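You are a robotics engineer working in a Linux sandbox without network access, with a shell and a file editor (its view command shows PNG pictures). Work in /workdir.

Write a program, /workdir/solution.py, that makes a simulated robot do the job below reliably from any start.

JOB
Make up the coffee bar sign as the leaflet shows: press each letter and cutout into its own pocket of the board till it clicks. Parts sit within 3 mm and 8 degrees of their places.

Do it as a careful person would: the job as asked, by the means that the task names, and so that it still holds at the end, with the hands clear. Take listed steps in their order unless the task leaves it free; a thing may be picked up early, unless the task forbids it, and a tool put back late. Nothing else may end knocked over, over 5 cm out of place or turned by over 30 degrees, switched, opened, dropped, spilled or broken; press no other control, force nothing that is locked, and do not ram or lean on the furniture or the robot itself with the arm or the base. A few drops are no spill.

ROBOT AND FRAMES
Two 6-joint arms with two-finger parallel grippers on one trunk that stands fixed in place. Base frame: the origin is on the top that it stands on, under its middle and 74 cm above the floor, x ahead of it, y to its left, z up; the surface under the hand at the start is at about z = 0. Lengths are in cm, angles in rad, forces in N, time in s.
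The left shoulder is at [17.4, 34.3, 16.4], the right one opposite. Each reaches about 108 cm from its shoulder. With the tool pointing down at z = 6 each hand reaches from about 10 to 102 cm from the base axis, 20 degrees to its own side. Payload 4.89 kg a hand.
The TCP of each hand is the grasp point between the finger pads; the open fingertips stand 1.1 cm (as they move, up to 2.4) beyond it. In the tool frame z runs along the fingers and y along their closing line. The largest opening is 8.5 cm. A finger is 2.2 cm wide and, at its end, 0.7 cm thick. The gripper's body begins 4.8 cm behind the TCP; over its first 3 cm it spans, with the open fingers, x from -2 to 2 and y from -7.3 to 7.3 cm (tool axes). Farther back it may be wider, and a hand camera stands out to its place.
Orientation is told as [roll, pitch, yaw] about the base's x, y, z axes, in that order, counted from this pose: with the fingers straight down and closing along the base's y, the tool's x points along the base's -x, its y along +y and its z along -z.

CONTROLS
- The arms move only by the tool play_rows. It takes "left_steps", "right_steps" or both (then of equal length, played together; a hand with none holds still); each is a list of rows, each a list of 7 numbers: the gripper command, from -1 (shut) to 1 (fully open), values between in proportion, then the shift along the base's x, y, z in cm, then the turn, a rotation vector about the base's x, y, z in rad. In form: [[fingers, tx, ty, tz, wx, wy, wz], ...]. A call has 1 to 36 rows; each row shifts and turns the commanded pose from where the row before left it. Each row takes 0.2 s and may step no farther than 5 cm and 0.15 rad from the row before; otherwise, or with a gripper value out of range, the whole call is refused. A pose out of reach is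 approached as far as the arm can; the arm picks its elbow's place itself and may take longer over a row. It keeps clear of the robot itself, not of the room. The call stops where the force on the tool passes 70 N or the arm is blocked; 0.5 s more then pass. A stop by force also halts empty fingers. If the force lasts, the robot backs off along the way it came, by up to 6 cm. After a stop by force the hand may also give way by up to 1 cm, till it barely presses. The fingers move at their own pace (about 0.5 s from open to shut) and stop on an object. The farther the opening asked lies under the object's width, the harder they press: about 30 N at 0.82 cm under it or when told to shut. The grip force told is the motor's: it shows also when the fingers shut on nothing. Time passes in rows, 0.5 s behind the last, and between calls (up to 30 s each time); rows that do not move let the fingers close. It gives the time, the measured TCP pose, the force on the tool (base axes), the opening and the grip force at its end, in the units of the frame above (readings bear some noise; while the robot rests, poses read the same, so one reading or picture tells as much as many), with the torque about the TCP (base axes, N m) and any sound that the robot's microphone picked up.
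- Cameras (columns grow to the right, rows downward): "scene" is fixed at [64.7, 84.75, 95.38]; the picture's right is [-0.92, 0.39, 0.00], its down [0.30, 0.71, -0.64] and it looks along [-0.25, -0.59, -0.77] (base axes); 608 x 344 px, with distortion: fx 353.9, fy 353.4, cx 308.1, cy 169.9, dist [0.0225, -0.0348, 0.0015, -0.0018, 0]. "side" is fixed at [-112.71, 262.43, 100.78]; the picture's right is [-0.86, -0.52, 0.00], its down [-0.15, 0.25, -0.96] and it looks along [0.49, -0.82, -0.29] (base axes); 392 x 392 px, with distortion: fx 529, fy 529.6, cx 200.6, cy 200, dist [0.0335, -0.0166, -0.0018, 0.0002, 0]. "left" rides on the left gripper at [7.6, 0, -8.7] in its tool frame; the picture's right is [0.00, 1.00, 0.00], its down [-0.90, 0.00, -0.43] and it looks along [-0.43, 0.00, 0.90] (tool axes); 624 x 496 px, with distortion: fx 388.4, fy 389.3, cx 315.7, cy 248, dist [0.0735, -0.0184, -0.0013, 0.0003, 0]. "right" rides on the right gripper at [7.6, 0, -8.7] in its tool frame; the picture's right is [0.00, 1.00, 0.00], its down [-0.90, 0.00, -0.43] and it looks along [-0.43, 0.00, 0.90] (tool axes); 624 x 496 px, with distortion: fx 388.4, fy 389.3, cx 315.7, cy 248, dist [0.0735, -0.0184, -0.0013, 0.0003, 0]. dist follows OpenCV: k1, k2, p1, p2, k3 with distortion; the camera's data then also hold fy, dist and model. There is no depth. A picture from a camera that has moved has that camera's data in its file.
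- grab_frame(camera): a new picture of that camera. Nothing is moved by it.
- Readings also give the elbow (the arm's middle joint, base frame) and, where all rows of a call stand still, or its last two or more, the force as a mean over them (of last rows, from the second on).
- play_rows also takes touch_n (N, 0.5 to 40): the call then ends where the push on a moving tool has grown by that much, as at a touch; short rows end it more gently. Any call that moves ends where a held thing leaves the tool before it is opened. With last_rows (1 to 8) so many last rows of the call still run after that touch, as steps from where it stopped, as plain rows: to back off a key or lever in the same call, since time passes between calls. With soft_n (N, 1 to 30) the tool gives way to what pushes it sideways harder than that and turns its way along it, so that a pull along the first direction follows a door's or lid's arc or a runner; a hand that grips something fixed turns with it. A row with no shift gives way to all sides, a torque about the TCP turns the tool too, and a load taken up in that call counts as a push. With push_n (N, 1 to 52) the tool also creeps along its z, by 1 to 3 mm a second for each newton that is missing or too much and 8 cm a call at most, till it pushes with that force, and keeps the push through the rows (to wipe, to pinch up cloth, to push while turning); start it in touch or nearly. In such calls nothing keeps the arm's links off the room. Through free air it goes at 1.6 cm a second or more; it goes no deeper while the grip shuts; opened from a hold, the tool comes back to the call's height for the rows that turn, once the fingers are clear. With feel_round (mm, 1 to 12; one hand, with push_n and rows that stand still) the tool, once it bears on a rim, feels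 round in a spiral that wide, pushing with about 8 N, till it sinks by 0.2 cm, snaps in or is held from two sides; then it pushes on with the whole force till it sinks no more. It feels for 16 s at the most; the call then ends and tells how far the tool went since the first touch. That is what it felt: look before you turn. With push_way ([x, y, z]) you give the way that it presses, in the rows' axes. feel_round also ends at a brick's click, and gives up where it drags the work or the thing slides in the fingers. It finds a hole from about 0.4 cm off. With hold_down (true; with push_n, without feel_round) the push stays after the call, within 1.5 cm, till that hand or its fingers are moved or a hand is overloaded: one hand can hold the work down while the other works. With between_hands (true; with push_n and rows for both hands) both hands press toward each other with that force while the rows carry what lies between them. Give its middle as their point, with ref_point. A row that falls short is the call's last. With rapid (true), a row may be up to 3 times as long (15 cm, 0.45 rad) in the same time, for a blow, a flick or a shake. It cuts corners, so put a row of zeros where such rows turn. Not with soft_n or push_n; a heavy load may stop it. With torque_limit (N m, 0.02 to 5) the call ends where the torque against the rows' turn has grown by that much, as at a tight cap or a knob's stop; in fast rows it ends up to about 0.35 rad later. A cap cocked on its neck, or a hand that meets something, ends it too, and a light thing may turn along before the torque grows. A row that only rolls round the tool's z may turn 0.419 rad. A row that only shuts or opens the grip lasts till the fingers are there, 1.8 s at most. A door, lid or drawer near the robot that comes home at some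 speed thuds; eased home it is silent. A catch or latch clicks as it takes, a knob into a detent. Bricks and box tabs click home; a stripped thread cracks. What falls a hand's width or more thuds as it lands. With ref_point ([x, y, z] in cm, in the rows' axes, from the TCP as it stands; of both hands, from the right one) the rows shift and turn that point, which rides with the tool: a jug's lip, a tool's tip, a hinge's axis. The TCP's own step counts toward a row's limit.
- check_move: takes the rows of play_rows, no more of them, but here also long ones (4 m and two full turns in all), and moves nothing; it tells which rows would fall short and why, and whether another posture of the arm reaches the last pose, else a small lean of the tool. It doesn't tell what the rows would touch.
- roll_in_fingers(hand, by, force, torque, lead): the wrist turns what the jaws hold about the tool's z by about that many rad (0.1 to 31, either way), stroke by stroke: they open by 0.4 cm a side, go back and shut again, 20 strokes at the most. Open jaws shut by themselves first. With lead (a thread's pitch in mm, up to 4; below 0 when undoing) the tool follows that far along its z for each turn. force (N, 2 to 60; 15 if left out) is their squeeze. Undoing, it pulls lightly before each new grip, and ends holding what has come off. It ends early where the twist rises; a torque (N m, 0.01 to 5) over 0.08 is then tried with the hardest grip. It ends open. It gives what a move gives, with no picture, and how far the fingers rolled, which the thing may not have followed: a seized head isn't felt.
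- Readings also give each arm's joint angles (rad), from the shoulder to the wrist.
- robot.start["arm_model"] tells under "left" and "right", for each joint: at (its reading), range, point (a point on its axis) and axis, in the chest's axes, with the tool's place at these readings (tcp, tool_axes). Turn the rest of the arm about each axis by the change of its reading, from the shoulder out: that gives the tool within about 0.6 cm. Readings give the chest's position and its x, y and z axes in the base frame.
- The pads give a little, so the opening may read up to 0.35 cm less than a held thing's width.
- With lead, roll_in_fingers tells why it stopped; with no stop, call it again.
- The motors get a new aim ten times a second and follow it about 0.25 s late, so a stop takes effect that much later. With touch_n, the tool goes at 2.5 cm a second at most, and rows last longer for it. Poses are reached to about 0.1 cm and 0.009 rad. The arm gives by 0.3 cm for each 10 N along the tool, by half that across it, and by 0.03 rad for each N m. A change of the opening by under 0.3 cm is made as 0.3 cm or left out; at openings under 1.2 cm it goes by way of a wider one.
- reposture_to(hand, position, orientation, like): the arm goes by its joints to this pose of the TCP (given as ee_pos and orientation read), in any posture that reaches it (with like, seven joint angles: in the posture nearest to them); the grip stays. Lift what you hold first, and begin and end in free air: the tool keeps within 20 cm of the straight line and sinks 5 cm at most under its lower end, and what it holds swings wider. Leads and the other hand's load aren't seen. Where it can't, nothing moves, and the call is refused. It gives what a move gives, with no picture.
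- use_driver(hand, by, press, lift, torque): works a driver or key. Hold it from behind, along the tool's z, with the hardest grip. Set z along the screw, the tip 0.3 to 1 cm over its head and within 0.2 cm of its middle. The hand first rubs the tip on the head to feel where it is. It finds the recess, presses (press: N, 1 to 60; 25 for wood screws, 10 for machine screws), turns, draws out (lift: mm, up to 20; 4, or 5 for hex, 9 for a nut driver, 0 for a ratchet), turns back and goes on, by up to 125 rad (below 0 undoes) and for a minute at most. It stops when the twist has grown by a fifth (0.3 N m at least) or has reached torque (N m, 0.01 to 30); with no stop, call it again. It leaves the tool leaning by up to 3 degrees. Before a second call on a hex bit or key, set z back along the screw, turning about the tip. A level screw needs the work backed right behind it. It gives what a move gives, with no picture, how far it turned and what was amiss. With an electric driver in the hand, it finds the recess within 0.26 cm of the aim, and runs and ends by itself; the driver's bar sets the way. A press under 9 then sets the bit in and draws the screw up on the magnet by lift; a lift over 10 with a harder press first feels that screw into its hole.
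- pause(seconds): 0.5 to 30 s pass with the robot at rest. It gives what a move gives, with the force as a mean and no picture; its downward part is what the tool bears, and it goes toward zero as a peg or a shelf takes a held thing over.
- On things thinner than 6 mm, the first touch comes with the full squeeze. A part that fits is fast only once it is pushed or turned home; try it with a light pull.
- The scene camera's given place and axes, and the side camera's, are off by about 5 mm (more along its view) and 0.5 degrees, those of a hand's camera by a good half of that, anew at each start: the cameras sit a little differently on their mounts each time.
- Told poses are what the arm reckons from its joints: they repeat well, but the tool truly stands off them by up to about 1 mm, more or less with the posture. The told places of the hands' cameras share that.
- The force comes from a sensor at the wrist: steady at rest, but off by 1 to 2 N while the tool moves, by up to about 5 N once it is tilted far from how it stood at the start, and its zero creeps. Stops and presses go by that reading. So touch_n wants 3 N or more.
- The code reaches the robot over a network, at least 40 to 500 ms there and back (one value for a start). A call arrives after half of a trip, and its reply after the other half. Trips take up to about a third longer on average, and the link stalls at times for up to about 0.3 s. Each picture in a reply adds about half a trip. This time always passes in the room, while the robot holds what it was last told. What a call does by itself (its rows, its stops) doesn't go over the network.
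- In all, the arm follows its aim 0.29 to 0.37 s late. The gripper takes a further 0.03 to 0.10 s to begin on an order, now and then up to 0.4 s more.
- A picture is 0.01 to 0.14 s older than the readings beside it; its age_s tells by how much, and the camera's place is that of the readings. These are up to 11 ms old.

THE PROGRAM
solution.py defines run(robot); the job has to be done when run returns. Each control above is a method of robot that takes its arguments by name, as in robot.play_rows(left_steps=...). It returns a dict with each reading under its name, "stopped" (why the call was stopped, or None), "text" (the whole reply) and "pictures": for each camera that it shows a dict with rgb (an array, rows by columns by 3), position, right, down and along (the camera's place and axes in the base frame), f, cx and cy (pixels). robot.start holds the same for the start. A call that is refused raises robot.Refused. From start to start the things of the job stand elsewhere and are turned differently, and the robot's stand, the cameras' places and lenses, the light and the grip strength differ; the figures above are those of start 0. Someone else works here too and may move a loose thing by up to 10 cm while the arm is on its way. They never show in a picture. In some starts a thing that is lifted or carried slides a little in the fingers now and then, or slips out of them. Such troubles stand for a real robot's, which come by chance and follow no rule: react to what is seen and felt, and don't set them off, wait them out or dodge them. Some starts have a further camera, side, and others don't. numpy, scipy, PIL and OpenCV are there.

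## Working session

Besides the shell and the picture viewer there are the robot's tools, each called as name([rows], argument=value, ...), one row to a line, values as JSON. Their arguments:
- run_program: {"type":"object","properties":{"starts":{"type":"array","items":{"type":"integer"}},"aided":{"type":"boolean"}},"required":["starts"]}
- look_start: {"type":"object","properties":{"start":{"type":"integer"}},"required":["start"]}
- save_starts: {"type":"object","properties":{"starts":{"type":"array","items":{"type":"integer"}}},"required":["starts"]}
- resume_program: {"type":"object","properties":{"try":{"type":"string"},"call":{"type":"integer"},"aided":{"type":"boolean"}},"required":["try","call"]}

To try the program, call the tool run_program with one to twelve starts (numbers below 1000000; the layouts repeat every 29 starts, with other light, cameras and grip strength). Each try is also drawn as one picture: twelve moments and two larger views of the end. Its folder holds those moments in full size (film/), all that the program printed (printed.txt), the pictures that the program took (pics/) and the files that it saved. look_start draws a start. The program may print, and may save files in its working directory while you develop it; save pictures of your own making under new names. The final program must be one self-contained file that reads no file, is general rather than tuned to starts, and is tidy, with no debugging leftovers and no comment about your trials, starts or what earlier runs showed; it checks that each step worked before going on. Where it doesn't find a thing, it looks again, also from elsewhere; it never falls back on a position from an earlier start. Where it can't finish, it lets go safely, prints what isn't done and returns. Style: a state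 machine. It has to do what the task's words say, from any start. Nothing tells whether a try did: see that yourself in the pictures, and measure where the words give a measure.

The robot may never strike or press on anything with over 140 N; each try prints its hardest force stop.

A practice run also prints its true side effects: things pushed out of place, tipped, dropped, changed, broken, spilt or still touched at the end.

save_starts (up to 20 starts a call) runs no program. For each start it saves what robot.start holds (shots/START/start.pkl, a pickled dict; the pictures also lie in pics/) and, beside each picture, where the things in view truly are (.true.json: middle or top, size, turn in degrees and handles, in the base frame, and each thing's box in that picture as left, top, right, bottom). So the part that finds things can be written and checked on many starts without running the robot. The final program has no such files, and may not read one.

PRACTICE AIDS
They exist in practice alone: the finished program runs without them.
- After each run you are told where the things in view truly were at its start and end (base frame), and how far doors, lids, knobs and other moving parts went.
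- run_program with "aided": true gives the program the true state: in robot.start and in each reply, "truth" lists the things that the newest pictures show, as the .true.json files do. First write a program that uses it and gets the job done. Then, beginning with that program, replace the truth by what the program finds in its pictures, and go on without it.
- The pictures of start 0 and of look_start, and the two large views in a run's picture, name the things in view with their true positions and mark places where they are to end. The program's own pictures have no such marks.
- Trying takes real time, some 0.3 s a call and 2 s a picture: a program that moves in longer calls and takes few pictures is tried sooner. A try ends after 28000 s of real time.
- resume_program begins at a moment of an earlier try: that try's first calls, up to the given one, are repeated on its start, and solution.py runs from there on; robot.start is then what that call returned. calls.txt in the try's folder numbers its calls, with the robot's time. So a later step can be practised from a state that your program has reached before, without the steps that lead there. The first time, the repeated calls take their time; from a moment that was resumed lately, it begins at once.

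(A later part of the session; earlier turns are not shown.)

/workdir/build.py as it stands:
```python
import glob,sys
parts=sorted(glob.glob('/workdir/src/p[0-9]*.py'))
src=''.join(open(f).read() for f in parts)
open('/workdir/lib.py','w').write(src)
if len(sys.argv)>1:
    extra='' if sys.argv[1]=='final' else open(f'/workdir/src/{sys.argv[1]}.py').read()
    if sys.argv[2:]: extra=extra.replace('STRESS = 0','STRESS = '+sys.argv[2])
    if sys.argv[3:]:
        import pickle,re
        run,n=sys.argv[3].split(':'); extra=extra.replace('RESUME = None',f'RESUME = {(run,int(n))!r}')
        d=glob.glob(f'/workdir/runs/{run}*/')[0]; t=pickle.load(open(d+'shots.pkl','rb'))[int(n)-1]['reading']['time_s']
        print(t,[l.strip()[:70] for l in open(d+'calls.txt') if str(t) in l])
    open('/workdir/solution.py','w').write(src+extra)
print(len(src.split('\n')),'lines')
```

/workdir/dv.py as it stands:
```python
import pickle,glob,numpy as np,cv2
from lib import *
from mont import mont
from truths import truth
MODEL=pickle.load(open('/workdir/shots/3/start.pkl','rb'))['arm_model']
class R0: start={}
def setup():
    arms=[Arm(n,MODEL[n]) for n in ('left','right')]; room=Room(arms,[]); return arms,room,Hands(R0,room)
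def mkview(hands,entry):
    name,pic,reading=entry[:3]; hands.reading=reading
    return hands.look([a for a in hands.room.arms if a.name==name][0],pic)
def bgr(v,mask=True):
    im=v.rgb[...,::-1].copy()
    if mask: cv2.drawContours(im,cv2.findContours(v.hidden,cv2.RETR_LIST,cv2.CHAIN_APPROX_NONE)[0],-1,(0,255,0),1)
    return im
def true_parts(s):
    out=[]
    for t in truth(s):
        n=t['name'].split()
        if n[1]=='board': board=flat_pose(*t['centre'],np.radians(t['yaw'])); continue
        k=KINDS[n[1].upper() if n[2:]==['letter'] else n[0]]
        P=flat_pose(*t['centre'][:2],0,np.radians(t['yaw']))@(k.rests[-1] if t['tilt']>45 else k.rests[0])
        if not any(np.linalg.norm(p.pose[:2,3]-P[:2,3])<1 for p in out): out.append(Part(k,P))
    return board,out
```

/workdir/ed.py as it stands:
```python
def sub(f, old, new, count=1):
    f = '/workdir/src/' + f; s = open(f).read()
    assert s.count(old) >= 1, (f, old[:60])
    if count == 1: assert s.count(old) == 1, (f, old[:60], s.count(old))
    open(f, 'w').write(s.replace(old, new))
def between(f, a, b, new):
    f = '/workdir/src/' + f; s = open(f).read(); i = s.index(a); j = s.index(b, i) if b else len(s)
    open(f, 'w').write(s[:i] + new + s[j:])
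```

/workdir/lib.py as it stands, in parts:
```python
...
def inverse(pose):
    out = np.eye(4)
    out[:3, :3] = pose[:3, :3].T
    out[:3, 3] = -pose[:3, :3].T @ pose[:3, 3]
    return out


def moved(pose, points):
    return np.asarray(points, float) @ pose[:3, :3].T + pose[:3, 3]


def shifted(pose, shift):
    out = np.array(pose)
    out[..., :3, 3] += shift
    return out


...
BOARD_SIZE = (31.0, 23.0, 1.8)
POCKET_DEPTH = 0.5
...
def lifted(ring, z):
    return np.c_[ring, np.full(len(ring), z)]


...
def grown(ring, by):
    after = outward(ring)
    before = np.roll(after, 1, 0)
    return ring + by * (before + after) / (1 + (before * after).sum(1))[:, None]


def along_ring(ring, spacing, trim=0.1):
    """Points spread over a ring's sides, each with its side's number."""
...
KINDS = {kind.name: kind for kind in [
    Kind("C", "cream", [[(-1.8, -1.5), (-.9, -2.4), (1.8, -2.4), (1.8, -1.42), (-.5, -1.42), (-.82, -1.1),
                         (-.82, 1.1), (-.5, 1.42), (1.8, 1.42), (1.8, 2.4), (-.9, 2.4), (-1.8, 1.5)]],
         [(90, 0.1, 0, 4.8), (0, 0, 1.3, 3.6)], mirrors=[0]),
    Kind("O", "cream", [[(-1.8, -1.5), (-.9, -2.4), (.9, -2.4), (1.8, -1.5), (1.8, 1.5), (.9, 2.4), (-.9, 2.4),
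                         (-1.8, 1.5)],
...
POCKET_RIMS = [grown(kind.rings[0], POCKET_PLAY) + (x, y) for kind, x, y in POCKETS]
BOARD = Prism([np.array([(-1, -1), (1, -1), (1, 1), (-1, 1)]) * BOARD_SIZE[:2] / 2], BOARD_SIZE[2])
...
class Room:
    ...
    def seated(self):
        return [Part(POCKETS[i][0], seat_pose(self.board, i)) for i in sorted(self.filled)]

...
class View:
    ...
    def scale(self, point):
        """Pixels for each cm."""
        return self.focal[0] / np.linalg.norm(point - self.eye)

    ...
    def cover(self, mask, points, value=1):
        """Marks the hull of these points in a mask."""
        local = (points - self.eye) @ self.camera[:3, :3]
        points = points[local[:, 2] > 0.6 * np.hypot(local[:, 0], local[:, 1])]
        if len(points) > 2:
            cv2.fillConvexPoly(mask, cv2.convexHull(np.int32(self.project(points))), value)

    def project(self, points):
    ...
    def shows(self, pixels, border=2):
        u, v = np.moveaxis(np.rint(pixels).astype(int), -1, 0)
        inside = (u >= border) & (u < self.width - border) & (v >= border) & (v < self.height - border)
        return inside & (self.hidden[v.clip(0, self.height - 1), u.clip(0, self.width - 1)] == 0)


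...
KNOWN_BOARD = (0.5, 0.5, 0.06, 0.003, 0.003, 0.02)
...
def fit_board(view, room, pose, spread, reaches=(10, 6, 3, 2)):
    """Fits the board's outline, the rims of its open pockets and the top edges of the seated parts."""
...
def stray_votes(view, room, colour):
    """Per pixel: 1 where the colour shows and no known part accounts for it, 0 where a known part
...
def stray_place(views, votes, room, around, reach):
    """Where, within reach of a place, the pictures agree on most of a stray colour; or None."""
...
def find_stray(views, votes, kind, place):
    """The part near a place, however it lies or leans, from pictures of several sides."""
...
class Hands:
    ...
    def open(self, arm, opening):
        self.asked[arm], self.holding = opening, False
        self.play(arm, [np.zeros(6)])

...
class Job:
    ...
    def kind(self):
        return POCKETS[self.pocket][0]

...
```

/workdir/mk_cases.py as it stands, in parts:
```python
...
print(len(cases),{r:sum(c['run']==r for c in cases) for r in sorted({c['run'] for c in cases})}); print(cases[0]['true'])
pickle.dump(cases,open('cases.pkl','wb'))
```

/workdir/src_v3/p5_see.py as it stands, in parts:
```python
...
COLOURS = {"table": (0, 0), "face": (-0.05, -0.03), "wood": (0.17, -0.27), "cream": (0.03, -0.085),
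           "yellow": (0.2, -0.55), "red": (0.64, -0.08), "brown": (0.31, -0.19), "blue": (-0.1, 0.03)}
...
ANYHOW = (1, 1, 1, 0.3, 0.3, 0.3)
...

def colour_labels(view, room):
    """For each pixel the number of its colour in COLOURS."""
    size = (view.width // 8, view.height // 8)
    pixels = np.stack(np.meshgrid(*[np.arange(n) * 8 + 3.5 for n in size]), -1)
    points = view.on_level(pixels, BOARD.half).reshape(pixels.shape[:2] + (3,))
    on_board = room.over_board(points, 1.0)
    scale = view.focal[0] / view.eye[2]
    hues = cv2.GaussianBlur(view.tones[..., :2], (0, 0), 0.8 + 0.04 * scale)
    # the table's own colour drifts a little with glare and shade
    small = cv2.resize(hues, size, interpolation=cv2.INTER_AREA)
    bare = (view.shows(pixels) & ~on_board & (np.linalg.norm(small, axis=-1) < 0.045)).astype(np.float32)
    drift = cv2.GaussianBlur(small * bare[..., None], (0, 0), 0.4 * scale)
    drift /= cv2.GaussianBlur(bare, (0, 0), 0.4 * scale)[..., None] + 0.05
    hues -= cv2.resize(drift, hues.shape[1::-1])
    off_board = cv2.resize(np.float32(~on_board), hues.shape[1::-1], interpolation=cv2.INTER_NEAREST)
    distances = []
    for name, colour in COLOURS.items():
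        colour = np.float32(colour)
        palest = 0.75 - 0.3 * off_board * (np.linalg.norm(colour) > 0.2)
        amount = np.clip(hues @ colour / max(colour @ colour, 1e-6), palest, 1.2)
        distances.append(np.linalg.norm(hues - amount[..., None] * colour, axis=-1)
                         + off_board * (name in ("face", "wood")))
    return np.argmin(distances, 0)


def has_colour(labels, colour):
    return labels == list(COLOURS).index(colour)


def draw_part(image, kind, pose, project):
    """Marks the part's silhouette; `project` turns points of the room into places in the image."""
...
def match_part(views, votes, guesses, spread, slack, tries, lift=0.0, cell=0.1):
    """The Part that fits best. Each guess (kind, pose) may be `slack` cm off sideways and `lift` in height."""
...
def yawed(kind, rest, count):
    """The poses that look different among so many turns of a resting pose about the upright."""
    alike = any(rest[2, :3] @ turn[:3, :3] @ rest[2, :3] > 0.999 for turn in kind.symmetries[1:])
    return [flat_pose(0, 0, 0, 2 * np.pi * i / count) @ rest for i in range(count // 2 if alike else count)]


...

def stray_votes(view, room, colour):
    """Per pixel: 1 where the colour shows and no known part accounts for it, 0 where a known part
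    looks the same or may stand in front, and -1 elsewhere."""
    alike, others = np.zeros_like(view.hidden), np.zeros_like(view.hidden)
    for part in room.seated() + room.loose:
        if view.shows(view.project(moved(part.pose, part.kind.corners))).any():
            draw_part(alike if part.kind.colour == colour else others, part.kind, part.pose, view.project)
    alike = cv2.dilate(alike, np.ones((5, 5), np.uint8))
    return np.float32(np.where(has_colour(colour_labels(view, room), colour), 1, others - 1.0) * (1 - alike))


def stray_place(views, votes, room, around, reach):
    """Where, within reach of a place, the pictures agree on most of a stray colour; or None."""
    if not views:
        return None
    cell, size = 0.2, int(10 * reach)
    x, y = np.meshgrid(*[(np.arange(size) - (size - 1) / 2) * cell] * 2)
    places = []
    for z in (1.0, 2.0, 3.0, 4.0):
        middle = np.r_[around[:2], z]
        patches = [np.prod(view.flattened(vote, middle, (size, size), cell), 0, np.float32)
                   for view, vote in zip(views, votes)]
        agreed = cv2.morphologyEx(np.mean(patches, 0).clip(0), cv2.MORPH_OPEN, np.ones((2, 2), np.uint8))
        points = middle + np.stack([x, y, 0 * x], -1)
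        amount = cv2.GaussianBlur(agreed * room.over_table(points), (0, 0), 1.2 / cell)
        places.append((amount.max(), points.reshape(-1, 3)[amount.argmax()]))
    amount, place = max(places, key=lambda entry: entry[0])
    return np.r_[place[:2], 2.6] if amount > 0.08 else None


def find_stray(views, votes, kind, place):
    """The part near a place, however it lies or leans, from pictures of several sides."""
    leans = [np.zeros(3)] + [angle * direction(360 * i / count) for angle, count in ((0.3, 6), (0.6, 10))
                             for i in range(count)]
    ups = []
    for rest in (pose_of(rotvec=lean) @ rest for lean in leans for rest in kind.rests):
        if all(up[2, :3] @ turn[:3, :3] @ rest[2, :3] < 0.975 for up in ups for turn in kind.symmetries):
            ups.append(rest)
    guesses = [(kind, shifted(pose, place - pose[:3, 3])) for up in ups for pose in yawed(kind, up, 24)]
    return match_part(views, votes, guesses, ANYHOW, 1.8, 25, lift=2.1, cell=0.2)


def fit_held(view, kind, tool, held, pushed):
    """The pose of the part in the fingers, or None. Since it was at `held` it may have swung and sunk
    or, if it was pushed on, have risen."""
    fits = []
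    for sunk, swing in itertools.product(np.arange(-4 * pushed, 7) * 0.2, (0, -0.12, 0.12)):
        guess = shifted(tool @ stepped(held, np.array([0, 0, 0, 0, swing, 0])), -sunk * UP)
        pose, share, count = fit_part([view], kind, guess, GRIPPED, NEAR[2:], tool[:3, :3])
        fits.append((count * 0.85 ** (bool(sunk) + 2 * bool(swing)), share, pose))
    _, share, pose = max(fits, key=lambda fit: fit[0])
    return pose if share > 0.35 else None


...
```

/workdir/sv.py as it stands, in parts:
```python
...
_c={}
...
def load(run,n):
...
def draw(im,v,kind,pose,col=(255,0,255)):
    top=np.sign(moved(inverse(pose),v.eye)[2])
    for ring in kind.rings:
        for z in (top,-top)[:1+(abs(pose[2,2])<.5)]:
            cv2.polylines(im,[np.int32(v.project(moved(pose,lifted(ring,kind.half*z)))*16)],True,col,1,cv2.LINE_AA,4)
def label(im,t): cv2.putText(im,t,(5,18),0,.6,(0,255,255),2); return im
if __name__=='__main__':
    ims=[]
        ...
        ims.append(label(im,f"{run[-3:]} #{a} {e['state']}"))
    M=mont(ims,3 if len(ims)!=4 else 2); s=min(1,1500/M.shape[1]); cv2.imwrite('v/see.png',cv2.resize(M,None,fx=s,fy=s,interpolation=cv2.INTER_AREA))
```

```bash
cd /workdir && cat > t_stray.py <<'EOF'
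from sv import *
import sv,time
from multiprocessing import Pool
CASES=pickle.load(open('cases.pkl','rb'))
def get(i):
    c=CASES[i]; sv._c['x']=c['shots']; views=[]
    for n in range(len(c['shots'])):
        e,room,hands,arm,v=load('x',n+1)
        b,share,count=fit_board(v,room,room.board,KNOWN_BOARD)
        if share>.5 and count>60: v.camera=room.board@inverse(b)@v.camera
        views.append(v)
    return c,room,views
def one(i):
    c,room,views=get(i); k=KINDS[c['kind']]; T=np.array(c['true']['centre']); rng=np.random.default_rng(i); t0=time.time()
    lost=T+np.r_[rng.normal(size=2)*2,0]
    first=stray_place(views[:1],[stray_votes(views[0],room,k.colour)],room,lost,14)
    e1=np.inf if first is None else np.linalg.norm((first-T)[:2])
    views=views[-4:]; votes=[stray_votes(v,room,k.colour) for v in views]
    place=stray_place(views,votes,room,lost if e1>5 else first,8)
    if place is None: return i,e1,np.inf,0,np.inf,np.inf,None,0
    p=find_stray(views,votes,k,place)
    tilt=np.degrees(np.arccos(abs(p.pose[2,2]).clip(0,1))); tt=c['true']['tilt']; tt=min(tt,180-tt)
    return i,e1,np.linalg.norm((place-T)[:2]),p.quality,np.linalg.norm(p.pose[:3,3]-T),abs(tilt-tt),p.pose,time.time()-t0
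def show(ids,poses=None):
    rows=[]
    for i in ids:
        c,room,views=get(i); k=KINDS[c['kind']]; place=np.array(c['true']['centre']); row=[];row2=[]
        for v in views[-4:]:
            vo=stray_votes(v,room,k.colour); u,w=np.int32(v.project(place)); r=int(v.scale(place)*5); im=bgr(v,False)
            if poses and poses.get(i) is not None: draw(im,v,k,poses[i])
            cut=lambda I:cv2.resize(cv2.getRectSubPix(I,(2*r,2*r),(float(u),float(w))),(180,180))
            row.append(cut(im)); row2.append(cut(cv2.cvtColor(np.uint8(127+127*vo*(v.hidden==0)),cv2.COLOR_GRAY2BGR)))
        label(row[0],str(i)); rows.append(np.hstack(row+row2))
    cv2.imwrite('v/see.png',np.vstack(rows))
if __name__=='__main__':
    cv2.setNumThreads(1)
    ids=list(map(int,sys.argv[1:])) or range(len(CASES))
    with Pool(2) as P: R=P.map(one,ids,1)
    bad=[]
    for i,e1,e2,q,d,a,pose,t in R:
        ok=q>.3 and d<.3 and a<7
        if not ok or e1>3 or sys.argv[1:]: print(i,CASES[i]['run'][-3:],CASES[i]['ns'][0],CASES[i]['kind'],f"z={CASES[i]['true']['centre'][2]} tilt={CASES[i]['true']['tilt']} e1={e1:.1f} e2={e2:.1f} q={q:.2f} d={d:.2f} a={a:.0f}",'' if ok else 'BAD')
        if not ok: bad.append(i)
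    print('bad',len(bad),'of',len(R),'q',np.percentile([r[3] for r in R if r[0] not in bad] or [0],[0,10,50]).round(2),'t',np.mean([r[-1] for r in R]).round(1))
    if bad or sys.argv[1:]: show((list(ids) if sys.argv[1:] else bad)[:8],{r[0]:r[6] for r in R})
EOF
export OMP_NUM_THREADS=1 OPENBLAS_NUM_THREADS=1; time python t_stray.py
```

```text
5 211 107 A z=2.8 tilt=0 e1=0.9 e2=0.2 q=0.19 d=0.48 a=19 BAD
8 211 157 steam z=2.8 tilt=0 e1=13.0 e2=0.2 q=0.55 d=0.11 a=1 
9 211 169 steam z=2.8 tilt=0 e1=15.7 e2=0.3 q=0.33 d=0.46 a=43 BAD
10 211 257 bean z=2.4 tilt=0 e1=0.5 e2=0.4 q=0.28 d=0.38 a=35 BAD
11 211 262 bean z=2.4 tilt=0 e1=0.8 e2=0.5 q=0.33 d=0.46 a=32 BAD
19 212 109 A z=2.4 tilt=0 e1=0.5 e2=0.3 q=0.18 d=1.05 a=32 BAD
20 212 178 R z=2.4 tilt=0 e1=0.4 e2=0.8 q=0.15 d=1.31 a=21 BAD
32 213 86 B z=2.7 tilt=9 e1=0.7 e2=0.4 q=0.29 d=0.23 a=17 BAD
48 214 119 R z=2.4 tilt=0 e1=0.3 e2=0.2 q=0.21 d=0.67 a=28 BAD
52 214 348 steam z=2.9 tilt=34 e1=0.7 e2=0.5 q=0.40 d=0.33 a=36 BAD
53 214 377 bean z=2.6 tilt=7 e1=1.1 e2=0.4 q=0.33 d=0.47 a=56 BAD
54 214 382 bean z=2.4 tilt=0 e1=0.9 e2=0.2 q=0.34 d=0.31 a=31 BAD
55 214 387 bean z=2.4 tilt=0 e1=1.1 e2=0.4 q=0.32 d=0.32 a=29 BAD
56 214 392 bean z=2.4 tilt=0 e1=0.5 e2=0.3 q=0.34 d=0.40 a=37 BAD
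62 215 101 B z=2.5 tilt=9 e1=1.0 e2=0.7 q=0.25 d=0.33 a=19 BAD
bad 14 of 70 q [0.53 0.57 0.71] t 5.0
real	3m11.965s
user	6m9.132s
sys	0m3.011s
```

View /workdir/v/see.png

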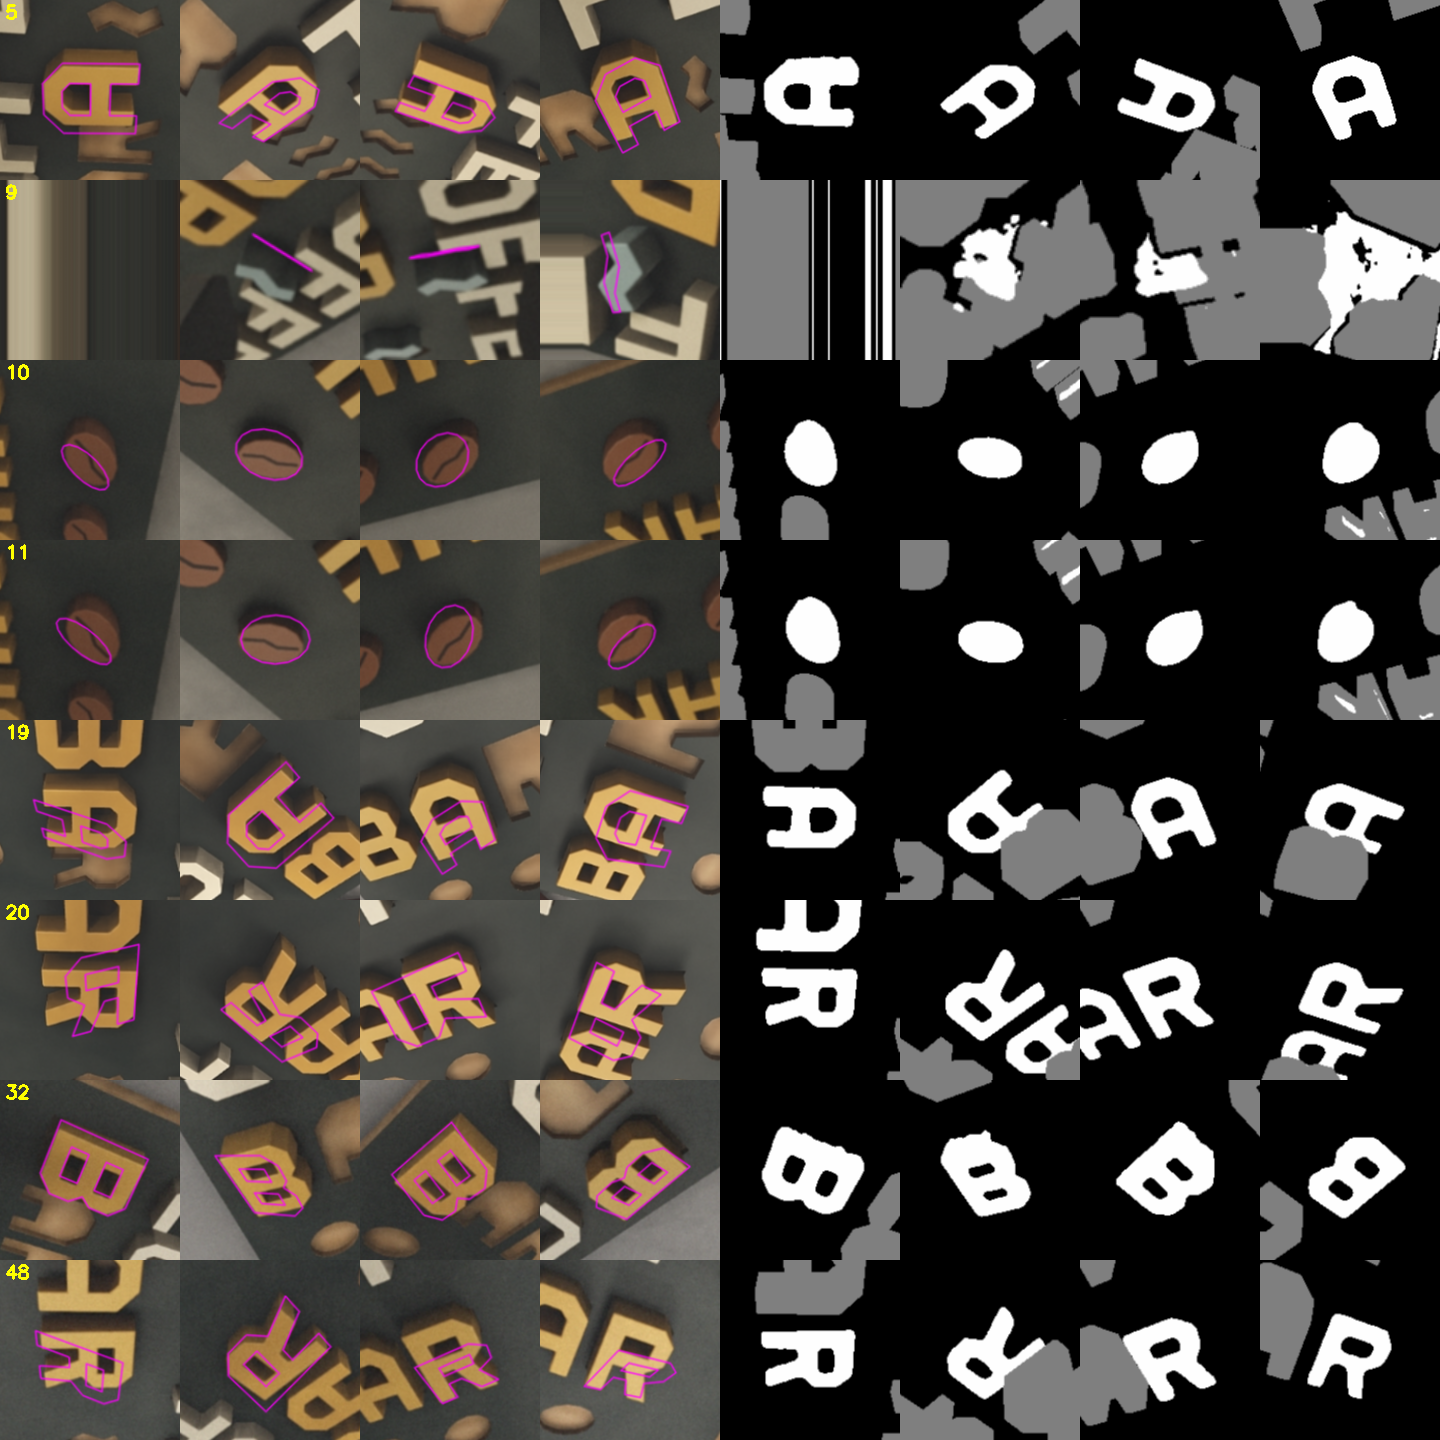

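```bash
cd /workdir && python - <<'EOF'
from ed import *
sub('p5_see.py','''def colour_labels(view, room):
    """For each pixel the number of its colour in COLOURS."""
''','''def plain_face(view, room):
    """Marks the pixels that show the board's face, away from its edge and its pockets."""
    mask = np.zeros_like(view.hidden)
    view.cover(mask, moved(room.board, lifted(along_ring(grown(BOARD.rings[0], -0.6), 0.5)[0], BOARD.half)))
    for rim in POCKET_RIMS:
        view.cover(mask, moved(room.board, lifted(grown(rim, 0.25), BOARD.half)), 0)
    return mask


def colour_labels(view, room):
    """For each pixel the number of its colour in COLOURS."""
''')
between('p5_see.py','''    distances = []
    for name, colour in COLOURS.items():''','''    return np.argmin(distances, 0)''','''    no_wood = np.maximum(off_board, plain_face(view, room))
    distances = []
    for name, colour in COLOURS.items():
        colour = np.float32(colour)
        palest = 0.75 - 0.3 * no_wood * (np.linalg.norm(colour) > 0.2)
        amount = np.clip(hues @ colour / max(colour @ colour, 1e-6), palest, 1.2)
        distances.append(np.linalg.norm(hues - amount[..., None] * colour, axis=-1)
                         + {"face": off_board, "wood": no_wood}.get(name, 0))
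''')
between('p5_see.py','''def stray_votes(view, room, colour):''','''def stray_place(''','''def stray_votes(view, room, colour):
    """Per pixel: 1 where the colour shows and no known part accounts for it, 0 where it is too dark to
    tell or a known part looks the same or may stand in front, and -1 elsewhere."""
    alike, others = np.zeros_like(view.hidden), np.zeros_like(view.hidden)
    for part in room.seated() + room.loose:
        if view.shows(view.project(moved(part.pose, part.kind.corners))).any():
            draw_part(alike if part.kind.colour == colour else others, part.kind, part.pose, view.project)
    alike = cv2.dilate(alike, np.ones((5, 5), np.uint8))
    votes = np.where(has_colour(colour_labels(view, room), colour), 1, others - 1.0)
    light, face = view.tones[..., 2], plain_face(view, room) > alike + others + view.hidden
    if face.any():
        light = light - np.median(light[face])
        pale = np.linalg.norm(COLOURS[colour]) < 0.2
        votes[np.where(votes > 0, pale & (light < 0.25), light < -0.15)] = 0
    return np.float32(votes * (1 - alike))


''')
between('p5_see.py','''    guesses = [(kind, shifted(pose, place - pose[:3, 3])) for up in ups''','''def fit_held''','''    anyhow = [(kind, shifted(pose, place - pose[:3, 3])) for up in ups for pose in yawed(kind, up, 24)]
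    level = [(kind, shifted(pose, np.r_[place[:2], floor])) for floor in (0, BOARD_SIZE[2] - POCKET_DEPTH, BOARD_SIZE[2])
             for rest in kind.rests for pose in yawed(kind, rest, 30)]
    return max(match_part(views, votes, level, ANYHOW, 1.8, 12, cell=0.2),
               match_part(views, votes, anyhow, ANYHOW, 1.8, 25, lift=2.1, cell=0.2), key=lambda part: part.quality)


''')
EOF
python build.py; export OMP_NUM_THREADS=1 OPENBLAS_NUM_THREADS=1; time python t_stray.py 9 10 52 53 19 20 8 32 5 11 48 54 55 56 62
```

```text
2211 lines
9 211 169 steam z=2.8 tilt=0 e1=0.8 e2=0.4 q=0.35 d=0.07 a=4 
10 211 257 bean z=2.4 tilt=0 e1=0.5 e2=0.4 q=0.64 d=0.04 a=0 
52 214 348 steam z=2.9 tilt=34 e1=0.7 e2=0.5 q=0.61 d=0.23 a=0 
53 214 377 bean z=2.6 tilt=7 e1=1.1 e2=0.4 q=0.69 d=0.14 a=0 
19 212 109 A z=2.4 tilt=0 e1=0.7 e2=0.3 q=0.52 d=0.06 a=0 
20 212 178 R z=2.4 tilt=0 e1=0.4 e2=0.8 q=0.26 d=1.39 a=2 BAD
8 211 157 steam z=2.8 tilt=0 e1=0.8 e2=0.3 q=0.53 d=0.11 a=2 
32 213 86 B z=2.7 tilt=9 e1=0.9 e2=0.2 q=0.65 d=0.06 a=0 
5 211 107 A z=2.8 tilt=0 e1=0.9 e2=0.2 q=0.71 d=0.11 a=0 
11 211 262 bean z=2.4 tilt=0 e1=1.0 e2=0.3 q=0.63 d=0.23 a=1 
48 214 119 R z=2.4 tilt=0 e1=0.4 e2=0.4 q=0.57 d=0.11 a=0 
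54 214 382 bean z=2.4 tilt=0 e1=0.9 e2=0.2 q=0.64 d=0.06 a=1 
55 214 387 bean z=2.4 tilt=0 e1=1.1 e2=0.4 q=0.66 d=0.02 a=1 
56 214 392 bean z=2.4 tilt=0 e1=0.5 e2=0.3 q=0.62 d=0.05 a=1 
62 215 101 B z=2.5 tilt=9 e1=1.0 e2=0.6 q=0.65 d=0.17 a=1 
bad 1 of 15 q [0.35 0.53 0.64] t 4.8
real	0m47.212s
user	1m18.769s
sys	0m1.058s
```

View /workdir/v/see.png

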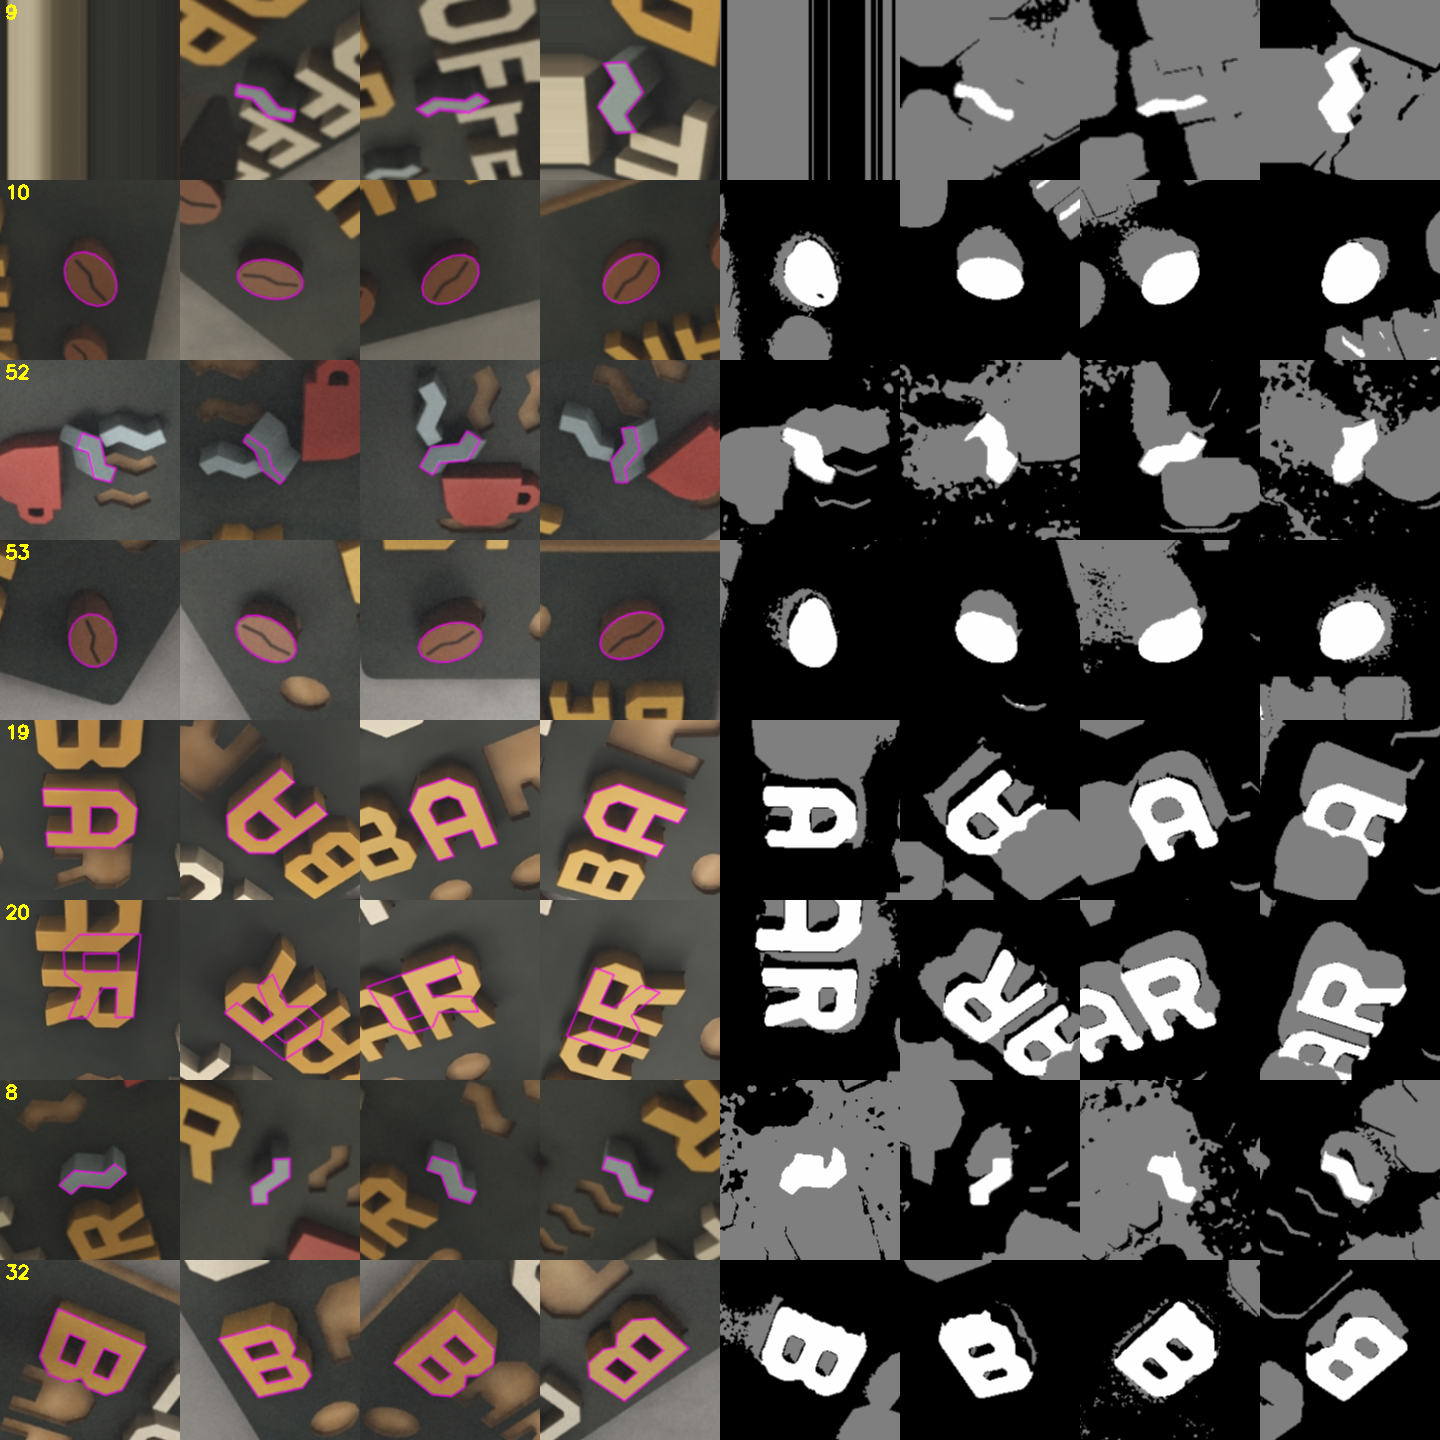

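```bash
cd /workdir && wc -l src/*.py && export OMP_NUM_THREADS=1 OPENBLAS_NUM_THREADS=1 && python build.py && timeout 560 python t_stray.py 2>&1 | tail -80 | cut -c1-140
```

```text
   116 src/dev_log.py
    16 src/dev_probe.py
    25 src/dev_reach.py
    27 src/dev_survey.py
    75 src/p0_head.py
   238 src/p1_shapes.py
   135 src/p2_arm.py
   180 src/p3_room.py
    83 src/p4_view.py
   437 src/p5_see.py
   189 src/p6_hands.py
    87 src/p7_scout.py
   255 src/p8_plan.py
   531 src/p9_job.py
  2394 total
2211 lines
20 212 178 R z=2.4 tilt=0 e1=0.4 e2=0.8 q=0.26 d=1.39 a=2 BAD
bad 1 of 70 q [0.35 0.52 0.68] t 6.5
```

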